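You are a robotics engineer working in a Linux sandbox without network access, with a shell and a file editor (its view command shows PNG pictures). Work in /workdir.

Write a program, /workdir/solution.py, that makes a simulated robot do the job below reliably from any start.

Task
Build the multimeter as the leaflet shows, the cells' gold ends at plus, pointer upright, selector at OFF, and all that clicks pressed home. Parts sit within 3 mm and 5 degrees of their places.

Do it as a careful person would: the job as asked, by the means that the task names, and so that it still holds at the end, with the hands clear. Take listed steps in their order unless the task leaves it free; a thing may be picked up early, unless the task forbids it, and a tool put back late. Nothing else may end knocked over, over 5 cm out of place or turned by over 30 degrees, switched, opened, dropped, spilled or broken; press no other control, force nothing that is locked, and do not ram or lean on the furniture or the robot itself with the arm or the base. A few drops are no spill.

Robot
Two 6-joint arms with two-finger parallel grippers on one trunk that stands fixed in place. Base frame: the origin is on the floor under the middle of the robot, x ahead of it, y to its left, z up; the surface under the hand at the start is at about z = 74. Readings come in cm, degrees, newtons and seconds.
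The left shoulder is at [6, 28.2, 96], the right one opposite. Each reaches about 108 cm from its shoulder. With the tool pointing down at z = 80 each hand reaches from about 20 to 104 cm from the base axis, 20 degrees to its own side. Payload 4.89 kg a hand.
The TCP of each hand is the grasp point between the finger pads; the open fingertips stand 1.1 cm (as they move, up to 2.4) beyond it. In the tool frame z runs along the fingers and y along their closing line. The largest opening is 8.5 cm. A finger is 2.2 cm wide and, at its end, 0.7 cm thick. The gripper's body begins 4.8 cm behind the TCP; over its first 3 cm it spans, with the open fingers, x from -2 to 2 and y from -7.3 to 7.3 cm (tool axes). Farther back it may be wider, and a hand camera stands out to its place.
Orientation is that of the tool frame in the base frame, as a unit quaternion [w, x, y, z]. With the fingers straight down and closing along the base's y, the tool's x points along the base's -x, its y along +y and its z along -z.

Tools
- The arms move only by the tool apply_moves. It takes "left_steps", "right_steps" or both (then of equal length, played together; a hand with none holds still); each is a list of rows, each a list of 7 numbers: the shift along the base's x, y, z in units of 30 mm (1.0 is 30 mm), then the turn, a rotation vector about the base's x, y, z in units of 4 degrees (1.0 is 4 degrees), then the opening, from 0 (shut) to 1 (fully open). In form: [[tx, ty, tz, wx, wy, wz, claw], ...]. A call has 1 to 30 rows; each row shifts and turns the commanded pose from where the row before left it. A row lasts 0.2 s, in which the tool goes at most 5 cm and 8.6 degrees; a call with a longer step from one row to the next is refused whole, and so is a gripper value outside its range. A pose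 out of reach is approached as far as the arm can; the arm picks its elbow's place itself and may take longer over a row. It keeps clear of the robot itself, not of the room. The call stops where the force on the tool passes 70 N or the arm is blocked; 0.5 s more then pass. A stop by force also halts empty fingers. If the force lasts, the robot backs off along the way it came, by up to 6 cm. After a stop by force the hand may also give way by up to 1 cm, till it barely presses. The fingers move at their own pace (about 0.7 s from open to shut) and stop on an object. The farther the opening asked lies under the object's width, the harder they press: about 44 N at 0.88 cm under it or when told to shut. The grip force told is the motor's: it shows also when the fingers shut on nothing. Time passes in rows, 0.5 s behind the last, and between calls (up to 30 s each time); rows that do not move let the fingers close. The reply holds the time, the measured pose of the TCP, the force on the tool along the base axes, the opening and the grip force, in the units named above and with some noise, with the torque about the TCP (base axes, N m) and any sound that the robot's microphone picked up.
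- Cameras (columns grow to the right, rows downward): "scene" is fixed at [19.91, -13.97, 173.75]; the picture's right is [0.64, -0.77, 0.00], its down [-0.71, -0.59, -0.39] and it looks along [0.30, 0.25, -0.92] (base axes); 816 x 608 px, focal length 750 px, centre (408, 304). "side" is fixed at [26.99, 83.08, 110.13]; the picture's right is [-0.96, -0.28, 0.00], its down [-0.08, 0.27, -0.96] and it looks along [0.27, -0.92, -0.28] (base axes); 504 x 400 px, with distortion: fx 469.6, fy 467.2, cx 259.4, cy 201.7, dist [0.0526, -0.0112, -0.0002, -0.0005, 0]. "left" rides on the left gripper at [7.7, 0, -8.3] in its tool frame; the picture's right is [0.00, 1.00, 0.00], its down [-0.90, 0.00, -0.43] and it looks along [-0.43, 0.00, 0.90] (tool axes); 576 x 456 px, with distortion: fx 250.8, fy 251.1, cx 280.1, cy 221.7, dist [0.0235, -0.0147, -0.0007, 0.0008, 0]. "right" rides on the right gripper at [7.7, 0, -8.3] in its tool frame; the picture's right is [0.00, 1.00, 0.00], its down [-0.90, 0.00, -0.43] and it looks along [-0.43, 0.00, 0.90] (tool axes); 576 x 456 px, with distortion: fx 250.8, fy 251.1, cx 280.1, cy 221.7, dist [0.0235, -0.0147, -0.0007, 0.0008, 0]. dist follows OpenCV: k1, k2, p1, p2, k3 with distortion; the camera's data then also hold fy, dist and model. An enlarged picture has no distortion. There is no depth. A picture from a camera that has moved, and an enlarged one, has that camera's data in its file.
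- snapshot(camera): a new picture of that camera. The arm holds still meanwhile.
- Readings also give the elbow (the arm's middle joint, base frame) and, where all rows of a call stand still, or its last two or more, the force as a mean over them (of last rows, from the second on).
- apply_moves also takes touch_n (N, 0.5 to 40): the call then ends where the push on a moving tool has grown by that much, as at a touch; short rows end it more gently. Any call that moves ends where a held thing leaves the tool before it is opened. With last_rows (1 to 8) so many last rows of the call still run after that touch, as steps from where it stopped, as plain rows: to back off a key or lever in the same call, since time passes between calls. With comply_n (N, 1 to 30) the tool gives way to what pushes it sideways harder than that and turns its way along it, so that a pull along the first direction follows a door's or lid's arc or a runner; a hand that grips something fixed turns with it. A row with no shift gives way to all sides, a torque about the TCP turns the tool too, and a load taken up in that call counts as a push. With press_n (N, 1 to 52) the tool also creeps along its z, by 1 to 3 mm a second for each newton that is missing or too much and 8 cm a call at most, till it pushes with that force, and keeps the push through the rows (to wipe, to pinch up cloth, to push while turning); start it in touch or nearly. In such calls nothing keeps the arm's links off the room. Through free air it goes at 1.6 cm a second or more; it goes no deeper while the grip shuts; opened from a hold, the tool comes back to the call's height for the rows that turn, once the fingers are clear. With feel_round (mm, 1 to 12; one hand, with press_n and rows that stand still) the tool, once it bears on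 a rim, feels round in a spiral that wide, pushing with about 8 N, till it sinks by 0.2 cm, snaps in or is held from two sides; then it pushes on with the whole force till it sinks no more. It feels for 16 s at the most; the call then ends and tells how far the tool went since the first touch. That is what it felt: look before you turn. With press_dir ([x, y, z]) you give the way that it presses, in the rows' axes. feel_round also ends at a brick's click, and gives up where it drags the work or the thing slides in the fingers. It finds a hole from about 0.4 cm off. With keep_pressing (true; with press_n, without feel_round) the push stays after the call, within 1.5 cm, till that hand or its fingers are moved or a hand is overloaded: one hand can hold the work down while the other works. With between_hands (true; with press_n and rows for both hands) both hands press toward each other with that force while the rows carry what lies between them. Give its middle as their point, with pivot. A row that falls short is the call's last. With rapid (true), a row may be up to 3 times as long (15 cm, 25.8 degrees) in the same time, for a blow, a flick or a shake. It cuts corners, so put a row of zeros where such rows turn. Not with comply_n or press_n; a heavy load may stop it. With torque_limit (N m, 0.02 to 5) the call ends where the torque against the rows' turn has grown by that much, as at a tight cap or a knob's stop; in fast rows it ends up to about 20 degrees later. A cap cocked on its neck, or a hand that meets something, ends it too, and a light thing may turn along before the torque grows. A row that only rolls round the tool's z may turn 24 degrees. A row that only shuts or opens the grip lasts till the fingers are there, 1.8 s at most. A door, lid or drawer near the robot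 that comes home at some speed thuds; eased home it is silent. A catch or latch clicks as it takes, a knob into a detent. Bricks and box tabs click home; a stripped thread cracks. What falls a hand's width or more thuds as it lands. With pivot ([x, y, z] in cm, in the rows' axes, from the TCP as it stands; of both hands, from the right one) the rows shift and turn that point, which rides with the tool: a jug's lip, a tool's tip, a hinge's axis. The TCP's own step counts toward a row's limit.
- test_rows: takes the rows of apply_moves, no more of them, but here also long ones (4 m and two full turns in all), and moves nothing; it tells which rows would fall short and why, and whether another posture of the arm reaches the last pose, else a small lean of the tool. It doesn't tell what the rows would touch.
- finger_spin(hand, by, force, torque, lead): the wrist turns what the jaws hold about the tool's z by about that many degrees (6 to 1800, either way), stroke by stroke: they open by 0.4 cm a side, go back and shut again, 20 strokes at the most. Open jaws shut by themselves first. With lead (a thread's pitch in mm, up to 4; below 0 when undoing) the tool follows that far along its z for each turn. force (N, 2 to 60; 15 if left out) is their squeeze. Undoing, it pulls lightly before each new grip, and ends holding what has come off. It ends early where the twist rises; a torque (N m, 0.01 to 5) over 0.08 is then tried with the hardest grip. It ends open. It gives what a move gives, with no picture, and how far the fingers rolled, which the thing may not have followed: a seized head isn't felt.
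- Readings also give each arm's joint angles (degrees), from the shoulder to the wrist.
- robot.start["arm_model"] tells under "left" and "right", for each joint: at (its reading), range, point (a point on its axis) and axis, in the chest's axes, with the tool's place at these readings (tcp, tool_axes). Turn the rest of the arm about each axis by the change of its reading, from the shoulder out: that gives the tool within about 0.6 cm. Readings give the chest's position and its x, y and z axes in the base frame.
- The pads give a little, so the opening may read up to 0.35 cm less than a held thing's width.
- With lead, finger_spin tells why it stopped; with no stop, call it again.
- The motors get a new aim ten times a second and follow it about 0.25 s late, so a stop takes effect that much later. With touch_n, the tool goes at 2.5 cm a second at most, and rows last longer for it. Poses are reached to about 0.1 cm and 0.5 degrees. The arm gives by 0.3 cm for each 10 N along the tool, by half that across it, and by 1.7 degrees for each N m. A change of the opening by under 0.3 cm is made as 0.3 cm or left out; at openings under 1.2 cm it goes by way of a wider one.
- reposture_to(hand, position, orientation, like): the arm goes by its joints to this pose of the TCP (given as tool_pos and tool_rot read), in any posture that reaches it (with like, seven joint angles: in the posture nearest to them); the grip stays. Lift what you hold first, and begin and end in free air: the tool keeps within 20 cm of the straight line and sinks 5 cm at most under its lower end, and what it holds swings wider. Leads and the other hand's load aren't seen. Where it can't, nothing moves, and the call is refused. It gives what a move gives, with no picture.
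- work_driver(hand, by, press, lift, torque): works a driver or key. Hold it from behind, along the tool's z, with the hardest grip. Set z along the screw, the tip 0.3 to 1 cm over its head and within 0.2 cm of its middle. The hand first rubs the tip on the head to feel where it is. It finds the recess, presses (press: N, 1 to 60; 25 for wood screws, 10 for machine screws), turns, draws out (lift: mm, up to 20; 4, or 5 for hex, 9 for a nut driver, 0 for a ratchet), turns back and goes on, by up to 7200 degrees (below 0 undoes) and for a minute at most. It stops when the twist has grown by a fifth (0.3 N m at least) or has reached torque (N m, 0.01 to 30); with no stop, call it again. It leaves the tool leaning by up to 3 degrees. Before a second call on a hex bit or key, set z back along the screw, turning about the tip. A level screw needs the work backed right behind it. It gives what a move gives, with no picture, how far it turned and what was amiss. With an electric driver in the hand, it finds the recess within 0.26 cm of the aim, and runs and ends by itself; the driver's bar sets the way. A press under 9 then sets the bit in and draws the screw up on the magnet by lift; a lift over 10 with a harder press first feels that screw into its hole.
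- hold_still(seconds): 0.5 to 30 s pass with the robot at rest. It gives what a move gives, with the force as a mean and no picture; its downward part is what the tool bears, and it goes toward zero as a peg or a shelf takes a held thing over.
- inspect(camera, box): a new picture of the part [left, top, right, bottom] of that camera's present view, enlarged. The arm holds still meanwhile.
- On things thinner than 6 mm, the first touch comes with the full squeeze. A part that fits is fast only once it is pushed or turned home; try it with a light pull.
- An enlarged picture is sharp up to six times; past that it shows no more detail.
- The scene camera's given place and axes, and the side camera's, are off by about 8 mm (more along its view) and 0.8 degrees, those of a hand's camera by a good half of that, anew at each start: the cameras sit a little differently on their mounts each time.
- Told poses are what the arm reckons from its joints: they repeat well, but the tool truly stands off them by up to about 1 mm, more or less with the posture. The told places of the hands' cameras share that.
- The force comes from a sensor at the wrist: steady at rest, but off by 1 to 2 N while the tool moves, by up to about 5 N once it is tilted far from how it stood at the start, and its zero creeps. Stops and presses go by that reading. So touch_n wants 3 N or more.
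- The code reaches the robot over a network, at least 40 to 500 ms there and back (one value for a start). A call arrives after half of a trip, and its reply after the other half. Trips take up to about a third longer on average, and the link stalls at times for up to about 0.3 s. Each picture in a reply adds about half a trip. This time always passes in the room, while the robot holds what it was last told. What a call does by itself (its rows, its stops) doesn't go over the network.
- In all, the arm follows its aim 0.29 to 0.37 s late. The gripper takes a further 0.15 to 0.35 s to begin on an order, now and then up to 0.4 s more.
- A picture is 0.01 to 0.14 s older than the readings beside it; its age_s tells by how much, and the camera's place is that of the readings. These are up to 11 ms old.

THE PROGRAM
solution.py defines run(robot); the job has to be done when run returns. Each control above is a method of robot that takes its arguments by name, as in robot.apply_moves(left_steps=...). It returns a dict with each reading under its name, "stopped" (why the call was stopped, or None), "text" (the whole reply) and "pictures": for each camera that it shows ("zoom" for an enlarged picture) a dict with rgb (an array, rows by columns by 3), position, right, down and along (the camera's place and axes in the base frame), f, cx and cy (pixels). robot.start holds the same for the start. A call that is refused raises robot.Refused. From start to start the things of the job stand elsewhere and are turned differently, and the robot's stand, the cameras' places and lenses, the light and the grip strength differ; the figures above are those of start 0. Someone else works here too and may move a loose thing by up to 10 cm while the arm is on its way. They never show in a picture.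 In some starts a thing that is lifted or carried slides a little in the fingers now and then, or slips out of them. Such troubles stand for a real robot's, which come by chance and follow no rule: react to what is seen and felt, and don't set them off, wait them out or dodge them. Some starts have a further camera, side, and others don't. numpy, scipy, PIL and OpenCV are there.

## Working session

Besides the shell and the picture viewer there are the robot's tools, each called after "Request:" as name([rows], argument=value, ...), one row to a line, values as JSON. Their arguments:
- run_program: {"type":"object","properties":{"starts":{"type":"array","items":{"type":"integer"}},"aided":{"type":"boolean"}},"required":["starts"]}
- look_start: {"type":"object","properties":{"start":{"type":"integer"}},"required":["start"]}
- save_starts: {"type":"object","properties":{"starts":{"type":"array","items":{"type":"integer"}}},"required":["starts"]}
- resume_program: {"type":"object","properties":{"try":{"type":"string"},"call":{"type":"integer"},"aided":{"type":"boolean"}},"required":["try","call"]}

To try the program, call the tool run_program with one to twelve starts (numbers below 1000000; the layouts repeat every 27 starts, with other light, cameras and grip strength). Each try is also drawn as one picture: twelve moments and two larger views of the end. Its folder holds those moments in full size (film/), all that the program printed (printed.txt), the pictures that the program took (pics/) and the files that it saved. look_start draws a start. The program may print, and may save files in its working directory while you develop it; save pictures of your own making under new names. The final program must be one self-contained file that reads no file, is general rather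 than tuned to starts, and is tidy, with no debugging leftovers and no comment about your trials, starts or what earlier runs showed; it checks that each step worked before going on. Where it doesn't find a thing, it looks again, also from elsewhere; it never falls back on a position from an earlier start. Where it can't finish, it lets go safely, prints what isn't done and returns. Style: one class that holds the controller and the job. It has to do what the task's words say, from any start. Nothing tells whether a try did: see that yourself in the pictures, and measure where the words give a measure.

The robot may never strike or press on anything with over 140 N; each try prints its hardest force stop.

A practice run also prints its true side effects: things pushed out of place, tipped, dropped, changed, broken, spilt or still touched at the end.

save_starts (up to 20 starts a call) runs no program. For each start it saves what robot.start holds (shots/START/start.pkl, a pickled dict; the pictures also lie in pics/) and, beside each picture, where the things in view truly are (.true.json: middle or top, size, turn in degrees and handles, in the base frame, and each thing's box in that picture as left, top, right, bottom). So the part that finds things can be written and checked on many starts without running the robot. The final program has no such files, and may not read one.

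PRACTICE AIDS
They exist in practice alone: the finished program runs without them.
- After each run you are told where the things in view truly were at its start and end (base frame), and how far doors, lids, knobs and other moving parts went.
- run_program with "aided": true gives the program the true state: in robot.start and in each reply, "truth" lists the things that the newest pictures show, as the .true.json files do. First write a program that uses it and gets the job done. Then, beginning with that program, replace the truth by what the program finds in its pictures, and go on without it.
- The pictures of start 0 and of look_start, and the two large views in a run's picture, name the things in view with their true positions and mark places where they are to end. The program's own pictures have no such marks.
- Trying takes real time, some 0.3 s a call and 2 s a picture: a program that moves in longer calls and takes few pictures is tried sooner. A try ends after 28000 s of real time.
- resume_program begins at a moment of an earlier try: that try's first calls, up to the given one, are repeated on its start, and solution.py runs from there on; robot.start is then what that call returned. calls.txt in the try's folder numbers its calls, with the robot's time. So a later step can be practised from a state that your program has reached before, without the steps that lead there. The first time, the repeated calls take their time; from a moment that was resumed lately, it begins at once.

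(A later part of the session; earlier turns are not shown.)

```bash
cd /workdir; cat src/d_find.py
```

```text
# ---------------------------------------------------------------- finding things by colour and shape

# Per tone: log brightness, log red/green and log blue/green relative to the mat, then their spreads.
COLOURS = np.array([
    [-0.22, 0.00, 0.00, 0.33, 0.028, 0.036], [-0.45, -0.21, 0.01, 0.38, 0.036, 0.040],
    [-0.40, 0.13, -0.13, 0.42, 0.045, 0.060], [-0.90, 1.00, 0.05, 0.55, 0.260, 0.130],
    [-0.48, -0.62, 0.78, 0.50, 0.200, 0.200], [-0.05, 0.15, -0.90, 0.55, 0.100, 0.330],
    [-0.50, 0.60, -0.45, 0.45, 0.170, 0.150], [-0.27, -0.75, -0.22, 0.45, 0.200, 0.110],
    [0.38, -0.06, 0.14, 0.24, 0.040, 0.055], [0.00, -0.07, 0.14, 0.45, 0.040, 0.055],
    [-0.30, -0.07, 0.15, 0.36, 0.035, 0.050], [-0.40, -0.10, 0.11, 0.33, 0.035, 0.045],
    [-0.75, -0.11, 0.08, 0.34, 0.035, 0.055], [-1.15, -0.06, 0.13, 0.38, 0.050, 0.090]], 'f4')
LEANING = [turn(Y, a) @ Z for a in (32, 90, 148)]
FACES = [Z, -Z, X, Y, -Y]
# Per kind: the directions in the part that may point up, and after how many degrees of yaw it looks the same.
RESTS = dict(
    case=[(Z, 360)], board=[(Z, 360)], scale=[(Z, 360)], panel=[(Z, 360)], cover=[(Z, 180)], window=[(Z, 180)],
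    battery=[(Z, 180), (Y, 180), (X, 180)],
    first_cell=[(turn(Y, a) @ Z, 360) for a in (68, 90, 112)] + [(Z, 1), (-Z, 1)],
    fuse=[(X, 180), (turn(Y, 70) @ Z, 360)],
    movement=[(up, 360) for up in FACES],
    selector=[(Z, 360), (-Z, 180)] + [(turn(axis, a) @ Z, 360) for axis in (X, Y) for a in (-32, 32)] + [(X, 360)],
    rotor=[(Z, 1), (turn(Y, 35) @ Z, 360), (X, 180)],
    trimmer=[(Z, 90)] + [(turn(Y, a) @ Z, 360) for a in (30, 62, 90, 115)],
    pointer=[(Z, 360), (-Z, 360)] + [(turn(axis, a) @ Z, 360) for axis in (X, Y) for a in (-28, 28)]
    + [(unit(s * X + 0.2 * Y), 360) for s in PAIR],
    wheel=[(Z, 1), (-Z, 1)] + [(up, 360) for up in LEANING], buzzer=[(Z, 1), (-Z, 1)] + [(up, 360) for up in LEANING],
    red_jack=[(-Z, 1)] + [(turn(Y, a) @ Z, 360) for a in (60, 90, 120)])
RESTS.update(black_jack=RESTS['red_jack'], second_cell=RESTS['first_cell'])
# Parts are told apart within these groups, the large ones first.
LOOKALIKES = (('case',), ('board',), ('scale',), ('panel', 'cover', 'window'), ('battery',), ('first_cell',),
              ('second_cell',), ('selector', 'movement', 'rotor'), ('trimmer',), ('wheel',),
              ('red_jack', 'pointer'), ('black_jack', 'buzzer'), ('fuse',))


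def colour_features(colours):
    logs = np.log(colours + 4.0)
    return np.stack([logs[..., 1], logs[..., 0] - logs[..., 1], logs[..., 2] - logs[..., 1]], -1)


def mat_colour(view, tint):
    """The features of the lit mat in this view, given the mat's tint in this camera."""
    features = colour_features(view.image[::4, ::4].reshape(-1, 3))
    for tone, gain in ((MAT, 0), (TABLE, 0.25)):
        alike = np.linalg.norm(features[:, 1:] - tint - COLOURS[tone, 1:3], axis=1) < 0.05
        if alike.mean() > 0.03:
            return np.r_[np.percentile(features[alike, 0], 70) + gain, tint]
    return np.r_[np.percentile(features[:, 0], 90), tint]


def evidence(view, spots):
    """For each spot how well its colour suits each tone (-1 to 1), and how unlike the bench it is (0 to 1)."""
    features = colour_features(sample(view.image, spots)) - view.white.astype('f4')
    noise = 1 + 0.5 * np.clip(-features[..., :1] - 0.5, 0, 1.5) * np.array([0, 1, 1], 'f4')
    distance = np.linalg.norm((features[..., None, :] - COLOURS[:, :3]) / COLOURS[:, 3:] / noise[..., None, :], axis=-1)
    ground = distance[..., :RED].min(-1)
    return np.clip((np.minimum(ground, 3.8)[..., None] - distance) / 1.2, -1, 1), np.clip((ground - 2) / 1.5, 0, 1)


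def level_grid(pose, xs, ys, z):
    return carry(pose, np.stack([*np.meshgrid(xs, ys), np.full((len(ys), len(xs)), z)], -1))


def first_hits(solids, eye, rays):
    """The distance and the tone of what each ray meets first; tone -1 where it meets nothing."""
    flat = rays.reshape(-1, 3)
    aim, sight = unit(unit(flat).mean(0)), solids.centre - eye
    size = np.degrees(np.arcsin(np.minimum(np.linalg.norm(solids.half, axis=1) / np.linalg.norm(sight, axis=1), 1)))
    solids = chosen(solids, angle_between(sight, aim) - size < angle_between(flat, aim).max())
    if not len(solids.half):
        return np.full(rays.shape[:-1], np.inf), np.full(rays.shape[:-1], -1)
    found = depths(solids, eye, flat)
    distance = found.min(0)
    return distance.reshape(rays.shape[:-1]), np.where(distance < np.inf, solids.tone[found.argmin(0)], -1).reshape(rays.shape[:-1])


def find_mat(views):
    """The bench's pose, from the mat: a redder rectangle on the green table."""
    xs, ys = np.arange(10, 100, 0.5), np.arange(-60, 60, 0.5)
    ground = level_grid(np.eye(4), xs, ys, 74.9)
    total, count = np.zeros(ground.shape[:2] + (3,)), np.zeros(ground.shape[:2] + (1,))
    for view in views:
        spots = pixels(view, ground)
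        shown = within(view, spots) & (first_hits(view.hand, view.pose[:3, 3], ground - view.pose[:3, 3])[1] < 0)
        features = colour_features(sample(view.image, spots))
        total += (features - np.median(features[shown], 0)) * shown[..., None]
        count += shown[..., None]
    redness = np.clip(total / np.maximum(count, 1), -0.15, 0.15)[..., 1].astype('f4')
    local = np.stack(np.meshgrid(*[np.arange(-40, 40.1, 0.5)] * 2), -1)
    best = None
    for yaw in np.arange(-114, -65, 1.5):
        x, y = np.moveaxis(local @ turn(Z, yaw)[:2, :2], -1, 0)
        border = np.maximum(np.abs(x) - 33, np.abs(y + 3) - 16.5)
        merit = cv2.filter2D(redness, -1, (-np.sign(border) * (np.abs(border) < 2.2)).astype('f4'), borderType=cv2.BORDER_CONSTANT)
        if best is None or merit.max() > best[0]:
            best = merit.max(), frame(ground.reshape(-1, 3)[merit.argmax()], turn(Z, yaw))
    return best[1]


def find_leaflet(views, bench):
    """The pose of the leaflet's lower edge: where the table turns white behind the mat."""
    xs, best = np.arange(-25, 31, 0.5), None
    for yaw, y in itertools.product(np.arange(-8, 8.1, 1), np.arange(14, 24, 0.25)):
        foot = bench @ frame((0, y, -0.9), turn(Z, yaw))
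        points, merit = level_grid(foot, xs, (-1.2, -0.4, 0.4), 0), 0
        for view in views:
            spots = pixels(view, points)
            light = np.log(sample(view.image, spots).min(-1) + 10)
            merit += np.clip(light[2] - light[:2].max(0), 0, 0.5)[within(view, spots).all(0)].sum()
        if best is None or merit > best[0]:
            best = merit, foot
    return best[1]


def mat_tint(views, bench):
    points = level_grid(bench, np.arange(-31, 31, 0.5), np.arange(-18, 12, 0.5), 0).reshape(-1, 1, 3)
    found = np.concatenate([colour_features(sample(v.image, pixels(v, points)))[within(v, pixels(v, points))] for v in views])
    tints = found[found[:, 0] > np.percentile(found[:, 0], 40), 1:]
    tint = np.median(tints, 0)
    for _ in range(3):
        tint = tints[np.linalg.norm(tints - tint, axis=1) < 0.06].mean(0)
    return tint


def colour_maps(view, points, known):
    """Evidence on a grid of points. Where known solids show, only vivid colours that aren't theirs
    count for another thing."""
    eye, spots = view.pose[:3, 3], pixels(view, points)
    suits, strange = evidence(view, spots)
    distance, tone = first_hits(joined([known, view.hand]), eye, points - eye)
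    theirs = cv2.dilate((tone[..., None] == np.arange(RED, len(COLOURS))).astype('u1'), np.ones((3, 3), 'u1')) > 0
    taken, explained = theirs.any(-1), np.where(theirs, suits[..., RED:], -1).max(-1, keepdims=True)
    moot = taken[..., None] & (suits > -0.4) & ((suits < explained + 0.5) | (np.arange(len(COLOURS)) > WHITE))
    return Record(suits=np.where(moot, -0.4, suits), moot=moot, strange=strange * ~taken, taken=taken,
                  shown=within(view, spots), distance=distance, rays=points - eye, eye=eye)


def seen_from_above(views, bench, known, height, step):
    """The views merged on a level grid: how well each point suits each tone, and whether something
    unknown lies there. The floor beyond the table's edge and thin slivers are left out."""
    ys = np.arange(-26, 20, step)
    points = level_grid(bench, np.arange(-43, 43, step), ys, height)
    total, weight = np.zeros(points.shape[:2] + (len(COLOURS) + 1,), 'f4'), np.zeros(points.shape[:2], 'f4')
    for view in views:
        rows, columns = np.nonzero(within(view, pixels(view, points)))
        if len(rows):
            part = np.s_[rows.min():rows.max() + 1, columns.min():columns.max() + 1]
            maps = colour_maps(view, points[part], known)
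            vivid = maps.taken * np.maximum(maps.suits[..., RED:].max(-1), 0)
            share = maps.shown * unit(maps.rays)[..., 2] ** 12 * view.focal
            total[part] += share[..., None] * np.dstack([np.maximum(maps.suits, 0), np.maximum(maps.strange, vivid)])
            weight[part] += share
    total /= np.maximum(weight, 1e-6)[..., None]
    floor = (((total[..., -1] > 0.3) | (weight == 0)) & (ys < -19.5)[:, None]).astype('u1')
    floor = cv2.morphologyEx(floor, cv2.MORPH_OPEN, np.ones((1, int(14 / step)), 'u1'))
    total[cv2.dilate(floor, np.ones((5, 3), 'u1')) > 0] = 0
    strange = cv2.morphologyEx(np.ascontiguousarray(total[..., -1]), cv2.MORPH_OPEN, np.ones((2, 2), 'u1'))
    return Record(points=points, suits=total[..., :-1] * (strange > 0.1)[..., None], strange=strange)


def unexplained(views, bench, known):
    """Posts that stand for whatever the views show besides the known solids."""
    above = seen_from_above(views, bench, known, 0.6, 0.4)
    spots = above.points[::2, ::2][above.strange[::2, ::2] > 0.5]
    return stack([rod(BLACK, 1.0, (z - 1.5, z + 1.5), (x, y)) for x, y, z in [(0, 0, 0), *spots]])


def likely_places(models, views, bench, known):
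    """The points on and around the mat where most of these parts' colours gather."""
    first = next(iter(models))
    step, shy = (0.2, 0.6) if models[first].radius < 4 else (0.5, 0.4)
    height = dict(board=1.6, scale=1.5, panel=3.4, cover=3.4, window=3.4).get(first, 0.6)
    above, places = seen_from_above(views, bench, known, height, step), []
    for kind, model in models.items():
        suits = 0.6 * above.suits[..., model.bulk.tone] + 0.4 * above.suits[..., np.unique(model.solids.tone)].max(-1)
        inner = 0.8 * np.sqrt(np.prod(np.sort(np.ptp(model.skin, axis=0))[1:]) / np.pi) * (0.6 if kind == 'pointer' else 1)
        reach = int((model.radius + 1) / step) + 1
        radius = step * np.hypot(*np.mgrid[-reach:reach + 1, -reach:reach + 1])
        core, ring = (radius < inner).astype('f4'), (np.abs(radius - model.radius - 0.6) < 0.4).astype('f4')
        merit = cv2.filter2D(suits, -1, core / core.sum()) - shy * cv2.filter2D(above.strange, -1, ring / ring.sum())
        for _ in range(len(models) + 2):
            row, column = np.unravel_index(merit.argmax(), merit.shape)
            if merit[row, column] > 0.06 and all(np.linalg.norm(above.points[row, column] - p) > 0.6 * model.radius for p in places):
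                places.append(above.points[row, column])
            cv2.circle(merit, (int(column), int(row)), int(max(model.radius, 1.5) / step), -1, -1)
    return places


def facing_grid(view, point, half, step):
    """A square grid through the point that faces the camera."""
    line = np.arange(-int(half / step), int(half / step) + 1) * step
    axes = swing(view.pose[:3, 2], unit(point - view.pose[:3, 3])) @ view.pose[:3, :3]
    return level_grid(frame(point, axes), line, line, 0)


def grid_step(model):
    return np.clip(model.radius / 22, 0.07, 0.3)


def surround(tones, step):
    cover = (tones >= 0).astype('u1')
    near, far = (cv2.dilate(cover, cv2.getStructuringElement(cv2.MORPH_ELLIPSE, (2 * n + 1,) * 2))
                 for n in (1, 2 + int(0.25 / step)))
    return far > near


def colour_match(model, pose, views, known):
    """How well the pictures' colours bear out this pose: 1 at best, below 0 if they speak against it."""
    total = weight = 0
    step, middle = grid_step(model), carry(pose, model.middle)
    for view in views:
        if within(view, pixels(view, middle), -0.5 * view.focal * model.radius / np.linalg.norm(middle - view.pose[:3, 3])):
            maps = colour_maps(view, facing_grid(view, middle, model.radius + 0.5, step), known)
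            distance, tones = first_hits(placed(model.solids, pose), maps.eye, maps.rays)
            inside = (tones >= 0) & maps.shown & (distance < maps.distance + 0.02)
            ring = surround(tones, step) & maps.shown
            if inside.sum() > 0.3 * (tones >= 0).sum() and ring.any():
                suits = np.take_along_axis(maps.suits + 0.6 * maps.moot, np.maximum(tones, 0)[..., None], 2)[..., 0]
                share = inside.sum() * view.focal / np.linalg.norm(middle - maps.eye)
                rarity = np.bincount(tones[inside])[tones[inside]] ** -0.4
                total += share * (np.average(suits[inside], weights=rarity) - 1.5 * maps.strange[ring].mean())
                weight += share
    return total / weight if weight else -1.0


def resting(model, pose, known):
    """The pose lowered or raised till the model lies on the known solids. Walls beside it don't count."""
    skin, middle = carry(pose, model.skin[::1 + len(model.skin) // 1500]), carry(pose, model.middle)
    eye = middle + 900 * Z
    rays = skin + 0.2 * unit((middle - skin) * (1, 1, 0)) - eye
    floors = eye[2] + depths(nearby(known, middle, model.radius + 6), eye, rays) * rays[:, 2]
    lifts = (floors - skin[:, 2])[floors < middle[2] + 0.9]
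    return shifted(pose, np.clip(lifts.max(initial=-9), -6, 3) * Z)


def lying_flat(model, pose, known):
    """The pose with the part's nearest face or flank turned down onto what is under it."""
    nearest = pose[:3, np.argmax(np.abs(pose[2, :3]))]
    rolls = model.bulk.round and abs(pose[2, 2]) < 0.7
    spin = swing(pose[:3, 2], unit(pose[:3, 2] * (1, 1, 0))) if rolls else swing(nearest * np.sign(nearest[2]), Z)
    return resting(model, turned(pose, spin, carry(pose, model.middle)), known)


def guesses(model, rests, point, view, known, slack):
    """Three poses near the point whose pictures would best resemble this view."""
    step = grid_step(model)
    margin = int(slack / step) + 1
    points = facing_grid(view, point, model.radius + 0.5 + margin * step, step)
    maps = colour_maps(view, points, known)
    suits, strange = np.where(maps.shown[..., None], maps.suits, 0), maps.strange * maps.shown
    rays, found = maps.rays[margin:-margin, margin:-margin], []
    for up, period in rests:
        for yaw in np.arange(0, period, 6 if model.radius > 4 else 12 if model.radius > 1.6 and up[2] > 0.99 else 18):
            axes = turn(Z, yaw) @ swing(up, Z)
            pose = frame(point - axes @ model.middle, axes)
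            tones = first_hits(placed(model.solids, pose), maps.eye, rays)[1]
            merit = -0.7 * cv2.matchTemplate(strange, surround(tones, step).astype('f4'), cv2.TM_CCORR)
            for tone in np.unique(tones[tones >= 0]):
                merit += cv2.matchTemplate(suits[..., tone], (tones == tone).astype('f4'), cv2.TM_CCORR)
            row, column = np.unravel_index(merit.argmax(), merit.shape)
            middle = points[row + len(rays) // 2, column + len(rays) // 2]
            found.append((merit.max(), shifted(pose, middle - point)))
    poses = []
    for _, pose in sorted(found, key=lambda guess: -guess[0]):
        if len(poses) < 3 and all(np.linalg.norm(rotation_vector(pose[:3, :3] @ p[:3, :3].T)) > 25 for p in poses):
            poses.append(pose)
    return poses


def on_ground(model, pose, eye, known):
    """The pose moved along the line of sight till the model lies on the known solids."""
    sight = carry(pose, model.middle) - eye
    for _ in range(2):
        pose = shifted(pose, sight / sight[2] * (resting(model, pose, known)[2, 3] - pose[2, 3]))
    return pose


def rate(model, pose, views, known, flat=False):
    """Fits a pose to the views and rates it by colours and edges."""
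    large = model.radius > 4
    give = ((0.5, 0.5, 0.02), (0.1, 0.1, 20)) if flat else ((0.5, 0.5, 0.15), (3, 3, 10)) if large else ((0.35, 0.35, 0.2), 20)
    fit = body(model, pose, give)
    adjust([fit], [rig(views)], (0.5,) * large + (0.3, 0.2) + FINE[:-1], nearby(known, middle_of(fit), model.radius + 6))
    fit.flat, fit.merit = flat, 0.5 * colour_match(model, fit.pose, views, known) + 0.5 * fit.match
    return fit


def settle(fit, views, known):
    """The fit made again with the part lying flat, unless it plainly leans."""
    flat = rate(fit.model, lying_flat(fit.model, fit.pose, known), views, known, True)
    return flat if flat.merit > fit.merit - 0.1 else fit


def right_way_round(fit, views, known):
    """Tries the part turned over and turned round, and keeps the way that shows most of its edges."""
    fits, about = [fit], carry(fit.pose, fit.model.bulk.centre)
    for axis in fit.pose[:3, :3].T[2 * (fit.model.radius > 4):]:
        pose = turned(fit.pose, turn(axis, 180), about)
        fits.append(rate(fit.model, resting(fit.model, pose, known) if fit.flat else pose, views, known, fit.flat))
    best = max(other.merit for other in fits)
    return max(fits, key=lambda other: (other.merit > best - 0.08, other.count * (other.match - 0.45)))


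def recognise(model, rests, point, views, known, slack=0.5):
    """The best fit of a part near the point, with the views that show the place best, or None."""
    views = [v for v in views if within(v, pixels(v, point), -60 * (model.radius > 4))]
    if not views:
        return None

    def worth(view):
        maps = colour_maps(view, facing_grid(view, point, model.radius, model.radius / 4), known)
        clear = maps.shown & (maps.distance > 1 - 1.2 / np.linalg.norm(point - maps.eye))
        return clear.mean() ** 3 * unit(point - maps.eye)[2] ** 2 * np.sqrt(view.focal / np.linalg.norm(point - maps.eye))

    views = sorted(views, key=worth, reverse=True)[:4]
    poses = guesses(model, rests, point, views[0], known, slack + 0.45 * model.radius)
    fits = [rate(model, on_ground(model, pose, views[0].pose[:3, 3], known), views, known) for pose in poses]
    return Record(**vars(max(fits, key=lambda fit: fit.merit)), views=views)


def lettering(case, views):
    """How much white lettering the views show where a case with this pose has its batteries."""
    points, marks = level_grid(case, np.arange(-3.6, 3.6, 0.08), np.arange(-7.6, -3.9, 0.08), 0.4), 0
    for view in views:
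        spots = pixels(view, points)
        light = np.log(sample(view.image, spots).min(-1) + 10)[within(view, spots)]
        marks += np.sum(light > np.median(light) + 0.5) if len(light) > 1500 else 0
    return marks


def middle_of(thing):
    return carry(thing.pose, thing.model.middle)


def overlap(one, other):
    return gaps(placed(one.model.solids, one.pose), carry(other.pose, other.model.skin)).min() < -0.3 or (
        np.linalg.norm(middle_of(one) - middle_of(other)) < 0.5 * min(one.model.radius, other.model.radius))


def tell_apart(models, views, bench, known):
    """Finds parts that resemble each other, giving each the place that suits them all best."""
    places, options = likely_places(models, views, bench, known), []
    for kind, model in models.items():
        fits = []
        for point in places:
            if len(models) > 1 or not any(fit.merit > 0.75 for fit in fits):
                fits += filter(None, [recognise(model, RESTS[kind], point, views, known)])
        options.append([(kind, fit) for fit in fits if fit.merit > 0.33] + [None])
    choices = (dict(filter(None, choice)) for choice in itertools.product(*options))
    choice = next(choice for choice in sorted(choices, key=lambda choice: -sum(fit.merit for fit in choice.values()))
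                  if not any(overlap(a, b) for a, b in itertools.combinations(choice.values(), 2)))
    return {kind: right_way_round(settle(fit, fit.views, known), fit.views, known) for kind, fit in choice.items()}
```

```bash
cd /workdir; cat src/e_plan.py; cat dev.py; cat st.py t9.py
```

```text
# ---------------------------------------------------------------- the arms

def arm_chain(start, side):
    model = start['arm_model'][side]
    chest = frame(start['chest position'], np.array(start['chest axes']).T)
    real = np.linalg.norm(model['axis'], axis=1) > 0.5
    return Record(real=real, at=np.array(model['at'])[real], limits=np.array(model['range'])[real],
                  points=carry(chest, model['point'])[real], axes=unit(np.array(model['axis'])[real] @ chest[:3, :3].T),
                  tool=tool_pose(start, side))


def tool_pose(readings, side):
    return frame(readings[side + '_tool_pos'], Rotation.from_quat(np.roll(readings[side + '_tool_rot'], -1)).as_matrix())


def posture(chain, angles):
    pose, points, axes = np.eye(4), [], []
    spins = Rotation.from_rotvec(np.radians(angles - chain.at)[:, None] * chain.axes).as_matrix()
    for point, axis, spin in zip(chain.points, chain.axes, spins):
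        points.append(carry(pose, point))
        axes.append(pose[:3, :3] @ axis)
        pose = pose @ frame(point - spin @ point, spin)
    return Record(angles=angles, points=np.array(points), axes=np.array(axes), tool=pose @ chain.tool)


def posture_for(chain, tool, seed=None):
    """The posture that brings the hand to this pose, well inside the joints' ranges, or None."""
    angles = np.array(chain.at if seed is None else seed)
    for _ in range(14):
        arm = posture(chain, angles)
        pointing = arm.tool[:3, 2]
        error = np.r_[tool[:3, 3] - arm.tool[:3, 3], 20 * np.cross(pointing, tool[:3, 2])]
        if np.linalg.norm(error) < 0.2:
            roll = rotation_vector(tool[:3, :3] @ arm.tool[:3, :3].T) @ arm.axes[5]
            angles[5] = (angles[5] + roll + 180) % 360 - 180
            inside = (angles > chain.limits[:, 0] + 8) & (angles < chain.limits[:, 1] - 8)
            return posture(chain, angles) if inside.all() and angles[2] > 20 and 12 < angles[4] < 168 else None
        tipping = arm.axes[:5] - np.outer(arm.axes[:5] @ pointing, pointing)
        rates = np.hstack([np.cross(arm.axes[:5], arm.tool[:3, 3] - arm.points[:5]), 20 * tipping])
        step = np.degrees(np.linalg.solve(rates @ rates.T + np.eye(5), rates @ error))
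        angles[:5] += step / max(1, np.abs(step).max() / 25)
    return None


def limbs(arm):
    """Rods that cover an arm from its elbow to its wrist."""
    corners = [*arm.points[2:5], carry(arm.tool, -24 * Z)]
    rods = [placed(stack([rod(BLACK, 11, (-5, np.linalg.norm(b - a) + 5))]), frame(a, swing(Z, unit(b - a))))
            for a, b in zip(corners, corners[1:])]
    return joined(rods)


@functools.lru_cache(None)
def probes(width, spare):
    """Points on the gripper as it closes by so much a side on this width, and the extra room each needs."""
    tip, outer = tip_reach(width), width / 2 + spare + 0.655
    points = [skin_of(box(0, 2.2, (s * width / 2, s * outer), span), step)
              for s in PAIR for span, step in (((tip - 1.5, tip), 0.28), ((tip - 3.75, tip - 2), 0.6))]
    points += [skin_of(solid, max(0.6, 0.15 * (tip - solid.centre[2])))
               for solid in gripper_solids(width + 2 * spare)[4:] + [camera_solid()]]
    points = np.concatenate(points)
    return Record(points=points, room=np.clip(0.1 * (tip - 2 - points[:, 2]), 0, 1))


def clearance(arm, width, spare, solids, margin=0.0):
    """The least gap between the solids and an arm with its gripper, less a margin round the gripper."""
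    hand = probes(round(width, 2), spare)
    corners = np.array([(arm.points[2] + arm.points[3]) / 2, *arm.points[3:5], carry(arm.tool, -24 * Z)])
    spine = np.linspace(corners[:-1], corners[1:], 4).reshape(-1, 3)
    close = nearby(solids, carry(arm.tool, -8 * Z), 19)
    free = gaps(close, carry(arm.tool, hand.points)).min(0, initial=9) - np.maximum(hand.room, margin)
    return min(free.min(), gaps(solids, spine).min() - 6.5)


# ---------------------------------------------------------------- choosing how to take a part

def grip(x, y, z, closing=Y, spin=0):
    """A block within a part that can be pinched. Its patch lies midway between the pads."""
    block, axes = box(0, x, y, z), swing(Y, closing)
    half, axes = np.abs(block.half @ axes), turn(Z, spin) @ axes
    patch = np.stack(np.meshgrid(*[spaced(h, max(0.08, h / 12)) for h in half * (1, 0, 1)]), -1).reshape(-1, 3)
    return Record(axes=axes, width=2 * half[1], patch=patch @ axes.T + block.centre)


def cylinder_grips(diameter, span):
    return [grip(0, diameter, span), grip(0.8 * diameter, 0.8 * diameter, span, Z)]


def block_grips(x, y, z, closings):
    return [grip(x, y, z, closing) for closing in closings]


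GRIPS = dict(
    first_cell=[grip(0, 1.45, (-2.4, 2.3)), grip(0.5, 0.5, 5.0, Z)], movement=block_grips(3.6, 1.98, (0, 1.6), (X, Y)),
    battery=block_grips(4.8, 1.7, (0, 2.6), (X, Y)), board=[grip(10.4, 4.2, (0, 0.3))],
    trimmer=[grip(1.4, 1.4, (0, 1.3)), grip(0, 0.6, (1.3, 2.9))], buzzer=cylinder_grips(1.4, (0, 1.4)),
    fuse=[grip(0, 0.58, 3.1), grip(0.5, 0.5, 3.16, Z)], rotor=cylinder_grips(2.46, (0, 1.2)),
    scale=[grip(10.4, 4.4, (0, 0.25))], panel=[grip(11.7, 5.2, (0, 3.2))], window=[grip(11.7, 5.2, (0, 4.38))],
    pointer=[grip(0, 1.3, (0, 0.9), Y, spin) for spin in range(0, 180, 15)] + [grip(1, 1, (0, 0.9), Z)],
    cover=[grip(4.7, 1.2, (3.2, 4.3)), grip(11.7, 5.2, (0, 3.2))], wheel=cylinder_grips(1.7, (0, 1.4)),
    red_jack=[grip(0, 1.4, (0.7, 1.9)), grip(0.6, 0.6, (0, 1.9), Z)],
    selector=[grip(0.9, 3.15, (1.1, 2.12), X)] + [grip(0, 3.4, (0, 1.1), Y, spin) for spin in range(0, 180, 30)])
GRIPS.update(second_cell=GRIPS['first_cell'], black_jack=GRIPS['red_jack'])
# How many turns about its z leave a part as it was.
FOLDS = dict(first_cell=24, second_cell=24, fuse=24, buzzer=24, rotor=24, wheel=24, red_jack=24, black_jack=24,
             trimmer=4, battery=2, window=2, cover=2)
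SPARE = 0.2


def symmetries(kind):
    count = FOLDS.get(kind, 1)
    spins = [frame(axes=turn(Z, 360 / count * k)) for k in range(count)]
    return np.array(spins + [spin @ frame(axes=turn(X, 180)) for spin in spins if kind == 'fuse'])


def lean_cost(axes):
    """What it costs to lean the tool and to tip its closing line."""
    lean = np.degrees(np.arccos(np.clip(-axes[..., 2, 2], -1, 1)))
    skew = np.degrees(np.arcsin(np.minimum(np.abs(axes[..., 2, 1]), 1)))
    return np.where((lean < 77) & (skew < 40), 0.4 * (lean / 70) ** 2 + 0.002 * lean + 0.5 * (skew / 30) ** 2, np.inf)


def room_cost(gap):
    return np.where(gap > 0.04, 1.2 * np.clip(1 - gap / 0.24, 0, 1) ** 2, np.inf)


def tip_gaps(solids, poses, width, spare, swell=0.0):
    """The gap between the solids and the fingers' ends, for many poses of the tool."""
    tip, across = tip_reach(width) + swell, np.array([0, 0.5, 1]) * (spare + 0.655) + width / 2
    points = np.array([(x * (1.1 + swell), s * y, tip - z) for s in PAIR for y in across
                       for z, xs in ((0, np.linspace(-1, 1, 7)), (0.7, PAIR), (1.5, PAIR)) for x in xs])
    found = [np.zeros(0)]
    for first in range(0, len(poses), 128):
        some = poses[first:first + 128]
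        spots = (points @ some[:, :3, :3].transpose(0, 2, 1) + some[:, None, :3, 3]).reshape(-1, 3)
        middle = spots.mean(0)
        close = nearby(solids, middle, np.linalg.norm(spots - middle, axis=1).max() + 0.4)
        found.append(gaps(close, spots).min(0, initial=1).reshape(len(some), -1).min(1))
    return np.concatenate(found)


def pinches(model, grasp, axes):
    """Poses of the tool, in the part's frame and with these axes, that pinch the part firmly, with their costs."""
    centre = grasp.patch.mean(0)
    local = (grasp.patch - centre) @ axes
    wide, deep = local[:, 0].max(), local[:, 2].max()
    depth = np.array([0.15, 0.25, 0.35, 0.45, 0.55, 0.7, 0.85, 1.0, 1.2, 1.5, 1.9])
    x, z = (v.reshape(-1, 1) for v in np.meshgrid(np.linspace(-1, 1, 15) * (wide + 0.7), depth[depth < 2 * deep + 0.75] - deep))
    inside = np.minimum(z - local[:, 2], 1.1 - np.abs(local[:, 0] - x))
    share = np.clip(inside / 0.1, 1e-6, 1)
    share /= share.sum(1, keepdims=True)
    touch = share @ local
    spread = np.sqrt(12 * np.maximum(share @ np.sum(local ** 2, 1) - np.sum(touch ** 2, 1), 0))
    firm = np.clip(inside.max(1) / 0.45, 0, 1) * np.minimum(0.15 + spread, 1)
    cost = (1.6 * (1 - firm) ** 2 + 0.06 * np.linalg.norm(touch @ axes.T + centre - model.middle, axis=1)
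            + 0.12 * np.abs(x[:, 0] - touch[:, 0]))
    holds = np.array([frame(centre + axes @ (u, 0, v - tip_reach(grasp.width)), axes) for u, v in zip(x[:, 0], z[:, 0])])
    pads = stack(gripper_solids(grasp.width + 0.1)[:4])
    pads.half = pads.half + (0.06, 0, 0.06)
    keep = [k for k in np.flatnonzero(firm > 0.2) if gaps(pads, carry(inverse(holds[k]), model.skin)).min() > 0]
    return holds[keep], cost[keep]


def plan_transfer(kind, pose, goals_for, solids, chains):
    """The cheapest way for one hand to take the part from its pose to one of the goals, or None.
    For each grip, goals_for gives the part's possible poses, their costs and a weight for leaning there."""
    model, starts, options = SHAPES[kind], pose @ symmetries(kind), []
    solids = chosen(solids, ~solids.flat)
    for grasp in GRIPS[kind]:
        goals, costs, weight = goals_for(grasp)
        for slant in range(0, 360, 10):
            axes = grasp.axes @ turn(Y, slant)
            leans = lean_cost(starts[:, :3, :3] @ axes), costs + weight * lean_cost(goals[:, :3, :3] @ axes)
            options.append((sum(lean.min() for lean in leans), grasp, axes, (starts, goals), leans))
    best = Record(cost=8.0)
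    for bound, grasp, axes, ends, leans in sorted(options, key=lambda option: option[0]):
        if bound > best.cost - 0.15:
            break
        holds, own = pinches(model, grasp, axes)
        tables = []
        for poses, lean in zip(ends, leans):
            table = np.full((len(holds), len(poses)), np.inf)
            floor = own + sum(t.min(1) for t in tables) + (0 if tables else leans[1].min())
            rows, columns = np.nonzero(floor[:, None] + lean < best.cost)
            table[rows, columns] = lean[columns] + room_cost(tip_gaps(solids, poses[columns] @ holds[rows], grasp.width, SPARE))
            tables.append(table)
        totals = own + sum(table.min(1) for table in tables)
        for k, side, flip in itertools.product(np.argsort(totals)[:3], chains, (0, 180)):
            if totals[k] < best.cost - 0.05:
                hold = holds[k] @ frame(axes=turn(Z, flip))
                take, put = (best_stance(chains[side], poses, hold, lean, table[k], grasp.width, solids)
                             for poses, lean, table in zip(ends, leans, tables))
                if own[k] + take.cost + put.cost < best.cost:
                    best = Record(cost=own[k] + take.cost + put.cost, side=side, hold=hold, width=grasp.width, take=take, put=put)
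    return best if best.cost < 8 else None


def best_stance(chain, poses, hold, leans, bounds, width, solids):
    """Of the part's equivalent poses, the one where the whole arm holds it most at ease."""
    best = Record(cost=np.inf)
    order = np.argsort(bounds + 0.02 * (poses @ hold)[:, 0, 0] + 0.02)
    for k in order[:12]:
        if bounds[k] >= best.cost - 0.03:
            continue
        arm = posture_for(chain, poses[k] @ hold)
        if arm and posture_for(chain, shifted(arm.tool, 6 * Z), arm.angles):
            gap = clearance(arm, width, SPARE, solids)
            across = max(0, -arm.tool[1, 3] * np.sign(chain.points[0, 1]))
            cost = leans[k] + room_cost(gap) + 0.15 * (arm.angles[5] / 170) ** 2 + 0.01 * across
            if cost < best.cost:
                best = Record(cost=cost, part=poses[k], arm=arm, gap=gap)
    return best


def free_spot(bench, solids, near):
    """A roomy place on the mat, not far from the given point."""
    points = level_grid(bench, np.arange(-28, 29), np.arange(-15, 8), 0).reshape(-1, 3)
    standing = chosen(solids, ~solids.flat & (solids.tone > TABLE))
    room = np.min([gaps(standing, points + height * Z).min(0) for height in (0.2, 2.5)], 0)
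    return points[np.argmax(np.minimum(room, 5.5) - 0.03 * np.linalg.norm(points - near, axis=1))]


def rests_at(model, spot, axes):
    """The poses, one for each heading, in which a part turned this way just clears the mat at the spot."""
    place = -axes @ model.middle * (1, 1, 0) + (0.04 - (model.skin @ axes.T)[:, 2].min()) * Z
    return [frame(spot, turn(Z, yaw)) @ frame(place, axes) for yaw in range(0, 360, 30)]

# ================================================================ development only
import pickle, time, traceback, re
np.set_printoptions(precision=2, suppress=True, linewidth=200)
NAMES={'meter case':'case','block battery':'battery','switch rotor':'rotor','scale plate':'scale','round cell':'cell','battery cover':'cover','range board':'board','meter fuse':'fuse','buzzer':'buzzer','zero trimmer':'trimmer','range panel':'panel','range selector':'selector','zero wheel':'wheel','red jack':'red_jack','black jack':'black_jack'}
class Spy:
    def __init__(s, r): s.r=r; s.start=r.start; s.Refused=r.Refused; s.n=0; s.truth={}; s.log=open('log.txt','w'); s.last=None
    def note(s,*a): print('#%d'%s.n,*a,file=s.log,flush=True)
    def __getattr__(s, name):
        def call(**k):
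            z=getattr(s.r,name)(**k); s.n+=1; s.last=z
            if z.get('truth'): s.truth=z['truth']
            if name!='inspect':
                o={a:b for a,b in k.items() if 'steps' not in a and a!='press_dir'}; hs=[h for h in SIDES if h+'_steps' in k] or SIDES
                extra=[re.sub('; the commanded pose.*','',l).replace('the force on the tool changed by as much as was asked','TOUCH') for l in z['text'].split('\n') if l and not re.match(r'(t:|left_|right_|chest|left joints|right joints)',l) and 'joints allow' not in l]
                if o or extra or z['stopped'] or name!='apply_moves' or not np.any(np.array(k[hs[0]+'_steps'])[:,:6]):
                    s.note('   ',o or '',*['%s %s F%s w%s/%s'%(h[0],z[h+'_tool_pos'],z[h+'_contact_force'],z[h+'_width'],z[h+'_finger_force']) for h in hs],extra or '')
            return z
        return call
def overlay(v,items):
    im=np.clip(v.image[...,::-1],0,255); im=(255*(im/255)**.75).astype('u1').copy()
    for k,(m,T) in enumerate(items):
        S=joined([v.hand]+[placed(chosen(a.solids,~a.solids.flat),b) for j,(a,b) in enumerate(items) if j!=k])
        s=outline(m,T,v,S)
        if len(s.points)<3: continue
        o,d,px=edge_offsets(v,s,.04)
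        for i,p in enumerate(pixels(v,s.points)): cv2.circle(im,(int(p[0]*8),int(p[1]*8)),6,(0,0,255) if abs(o[i])>.025+.6*px or d[i]<.1 else (0,255,0),-1,cv2.LINE_AA,3)
    return im
def rel(a,b):
    C=DEV.parts.get('case',np.eye(4))[:3,:3]; return '%s %s'%((b-a)[:3,3]@C, (rotation_vector(b[:3,:3]@a[:3,:3].T)@C).round(1))
def packed(views): return [{k:x for k,x in vars(v).items() if k not in('image','marks')} for v in views]
def keep(tag,views,items,**more):
    tag='%04d_%s_%s'%(DEV.robot.n,DEV.now,tag)
    if items is not None: cv2.imwrite(tag+'.jpg',np.hstack([cv2.resize(overlay(v,items),(576,454)) for v in views]),[1,80])
    pickle.dump(dict(views=packed(views),parts=dict(DEV.parts),seated=list(DEV.seated),bench=DEV.bench,leaflet=DEV.leaflet,kind=DEV.now,truth=DEV.robot.truth,tools={h:DEV.tool(h) for h in SIDES},widths={h:DEV.width(h) for h in SIDES},**more),open(tag+'.pkl','wb'))
_adjust,_together,_way=adjust,fit_together,right_way_round
def adjust(bodies,rigs,windows,screens=None):
    before=[b.pose for b in bodies]; _adjust(bodies,rigs,windows,screens)
    if traceback.extract_stack()[-2].name=='pick':
        DEV.robot.note('  fit pick',*['[%s m%.2f n%d]'%(rel(p,b.pose),b.match,b.count) for p,b in zip(before,bodies)])
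        if len(rigs)==1: keep('pick',rigs[0].views,[(b.model,b.pose) for b in bodies],before=before)
def fit_together(base,thing,views):
    out=_together(base,thing,views)
    DEV.robot.note('  fit sight',*['[%s m%.2f n%d]'%(rel(p.pose,b.pose),b.match,b.count) for p,b in zip((base,thing),out)],'off seat',rel(nearest_equivalent(DEV.now,out[0].pose@SEATS[DEV.now].pose,out[1].pose),out[1].pose))
    keep('sight',views,[(b.model,b.pose) for b in out],before=[(b.pose,b.stiffness) for b in(base,thing)],after=[b.pose for b in out]); return out
def right_way_round(fit,views,known):
    DEV.fitted=_way(fit,views,known); return DEV.fitted
class Dev(MeterBuilder):
    now=''
    def dump(s):
        pickle.dump(dict(parts=s.parts,seated=s.seated,bench=s.bench,leaflet=s.leaflet,hands=s.hands,n=s.robot.n,clicked=s.clicked),open('state_%04d.pkl'%s.robot.n,'wb'))
    def picture(s,side,corners):
        v=super().picture(side,corners); v.jpg=cv2.imencode('.jpg',s.robot.last['pictures']['zoom']['rgb'][...,::-1],[1,96,cv2.IMWRITE_JPEG_SAMPLING_FACTOR,cv2.IMWRITE_JPEG_SAMPLING_FACTOR_444])[1]; return v
    def get_ready(s):
        if RESUME: return
        super().get_ready(); s.robot.note('ready; bench',s.bench[:3,3],'missing',[k for k in SEATS if k not in s.parts]); s.against_truth()
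    def identify(s,views,groups):
        super().identify(views,groups)
        if len(groups)>4: keep('survey',views,None)
    def take_stock(s,*a):
        old=dict(s.parts); super().take_stock(*a)
        s.robot.note('  STOCK',[k for k in ['case',*SEATS] if k not in s.seated and k not in s.parts],'moved',{k:(p-old[k])[:3,3] for k,p in s.parts.items() if k in old and np.linalg.norm((p-old[k])[:3,3])>.6})
    def against_truth(s,only=None):
        for t in s.robot.truth.get('things',[]) if isinstance(s.robot.truth,dict) else s.robot.truth:
            k=NAMES.get(t['name']); ks=[n for n in s.parts if n==k or k=='cell' and 'cell' in n]
            if not ks or 'case' not in s.parts: continue
            k=min(ks,key=lambda n:np.linalg.norm(s.middle(n)-t['centre'])); e=carry(s.parts[k],SHAPES[k].middle)-t['centre']
            if k==only and np.abs(e).max()<3 or only is None and np.abs(e).max()>.25: s.robot.note('  truth',k,'err',e,'tilt %.0f vs %.0f'%(angle_between(s.parts[k][:3,2],Z),t['tilt']),'in case',carry(inverse(s.parts['case']),t['centre']))
    def fit(s,kind):
        if kind in s.seated: return
        s.now=kind; s.dump(); s.robot.note('=====',kind,'t',s.readings['t'],'cpu %.0f'%time.process_time())
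        try: super().fit(kind)
        except (RuntimeError,s.robot.Refused) as e:
            s.robot.note('  TROUBLE',kind,e,[f.name for f in traceback.extract_tb(e.__traceback__)][2:5]); raise
        if kind==LAST: raise KeyboardInterrupt
    def clear_hands(s):
        try: super().clear_hands()
        except (RuntimeError,s.robot.Refused) as e:
            s.robot.note('  TROUBLE clearing',e,[f.name for f in traceback.extract_tb(e.__traceback__)][2:5]); raise
    def push(s,side,force,**o):
        h=lambda:s.misfit(s.now,s.held_pose(side)).height if s.hands[side].load else s.tool(side)[2,3]-tip_reach(SEATS[s.now].straddle)-carry(s.parts['case'],SEATS[s.now].top)[2]
        a=h(); super().push(side,force,**o); s.robot.note('  push',s.now,'held' if s.hands[side].load else 'tips',force,'%.2f -> %.2f'%(a,h()),'CLICK' if s.clicked else '')
    def press_home(s,kind,side):
        super().press_home(kind,side)
        if AFTER:
            s.set_width(side,5)
            try: s.parts[kind]=s.sight(side,kind,body(SHAPES[kind],s.parts[kind],(.3,5)))[0]; s.against_truth(kind)
            except RuntimeError as e: s.robot.note('  after press:',e)
    def look_twice(s,kind,half):
        s.views=super().look_twice(kind,half); return s.views
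    def look_closely(s,kind,slack):
        old=s.parts[kind]; v=super().look_closely(kind,slack); f=s.fitted
        s.robot.note('  close',kind,'moved',middle_of(f)-carry(old,f.model.middle),'tilt %.0f'%angle_between(f.pose[:3,2],Z),'merit %.2f match %.2f'%(f.merit,f.match),'' if f.flat else 'LEANS','' if v else 'NOT THERE')
        keep('close',s.views,[(f.model,f.pose)],old=old,slack=slack)
        if v: s.against_truth(kind)
        return v
    def plan(s,kind):
        p=super().plan(kind); lean=lambda a:angle_between(a.arm.tool[:3,2],-Z)
        s.robot.note('  plan %s%.1f %s lean %.0f/%.0f gap %.2f/%.2f w%.2f'%('S' if p.final else 'R',p.cost,p.side,lean(p.take),lean(p.put),p.take.gap,p.put.gap,p.width),'tip',carry(p.hold,tip_reach(p.width)*Z)); return p
AFTER=True
def run(robot):
    global DEV
    if RESUME:
        DEV=Dev.__new__(Dev); DEV.robot=Spy(robot); DEV.readings=robot.start; vars(DEV).update(pickle.loads(RESUME)); DEV.robot.n=DEV.n; DEV.models=dict(SHAPES)
        DEV.models['case']=merged([(SHAPES['case'],np.eye(4))]+[(SHAPES[k],SEATS[k].pose) for k in DEV.seated])
    else: DEV=Dev(Spy(robot))
    try: DEV.build(); DEV.robot.note('END seated',len(DEV.seated),'t',DEV.readings['t'])
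    except KeyboardInterrupt: pass
    except Exception: DEV.robot.note(traceback.format_exc()); print(traceback.format_exc()[-600:])
from lib import *
def load(run,n=None):
    s=int(run.split('start')[1]); fs=sorted(glob.glob('runs/%s/state_*.pkl'%run)); f=[x for x in fs if n is None or int(x[-8:-4])<=n][-1]
    start=pickle.load(open('shots/%d/start.pkl'%(s if s<40 else s%27),'rb'))
    m=MeterBuilder(Record(start=start,Refused=KeyError)); vars(m).update(pickle.load(open(f,'rb')))
    m.models['case']=merged([(SHAPES['case'],np.eye(4))]+[(SHAPES[k],SEATS[k].pose) for k in m.seated]); return m
def unpack(d):
    V=[]
    for v in d['views']:
        v=Record(**v); v.rgb=cv2.imdecode(v.jpg,1)[...,::-1]; v.image=cv2.GaussianBlur(v.rgb.astype('f4'),(0,0),.8); V.append(v)
    return V
from lib import *
start=pickle.load(open('shots/0/start.pkl','rb'))
for s in map(int,sys.argv[1:]):
    start=pickle.load(open('shots/%d/start.pkl'%s,'rb'))
    m=MeterBuilder(Record(start=start)); m.bench,m.leaflet,P=pickle.load(open('v/found%d.pkl'%s,'rb')); m.parts={k:levelled(SHAPES[k],p) for k,p in P.items()}
    out=[]
    for k in SEATS:
        if k not in m.parts: m.parts[k]=m.seat_of(k); out.append(k+':missing'); continue
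        line=''
        for n in range(4):
            t0=time.time()
            try: p=m.plan(k)
            except RuntimeError as e: line+=' FAIL'; break
            lean=lambda a:angle_between(a.arm.tool[:3,2],-Z)
            line+=' %s%.1f %s %.0f/%.0f g%.2f/%.2f'%('S' if p.final else 'R',p.cost,p.side[0],lean(p.take),lean(p.put),p.take.gap,p.put.gap)+(' %.0fs'%(time.time()-t0) if time.time()-t0>5 else '')
            if p.final: break
            q=p.put.part; up=np.argmax(np.abs(q[2,:3])); A=swing(q[:3,up]*np.sign(q[2,up]),Z)@q[:3,:3]; c=carry(q,SHAPES[k].middle)
            m.parts[k]=frame(c*(1,1,0)+m.bench[2,3]*Z-A@SHAPES[k].middle*(1,1,0)-(SHAPES[k].skin@A.T)[:,2].min()*Z,A)
        if len(sys.argv)==2 or not p.final or n>0 or p.cost>1.2: out.append(k+':'+line)
        m.parts[k]=m.seat_of(k)
    print(s,('\n' if len(sys.argv)==2 else ' | ').join(out),flush=True)
```

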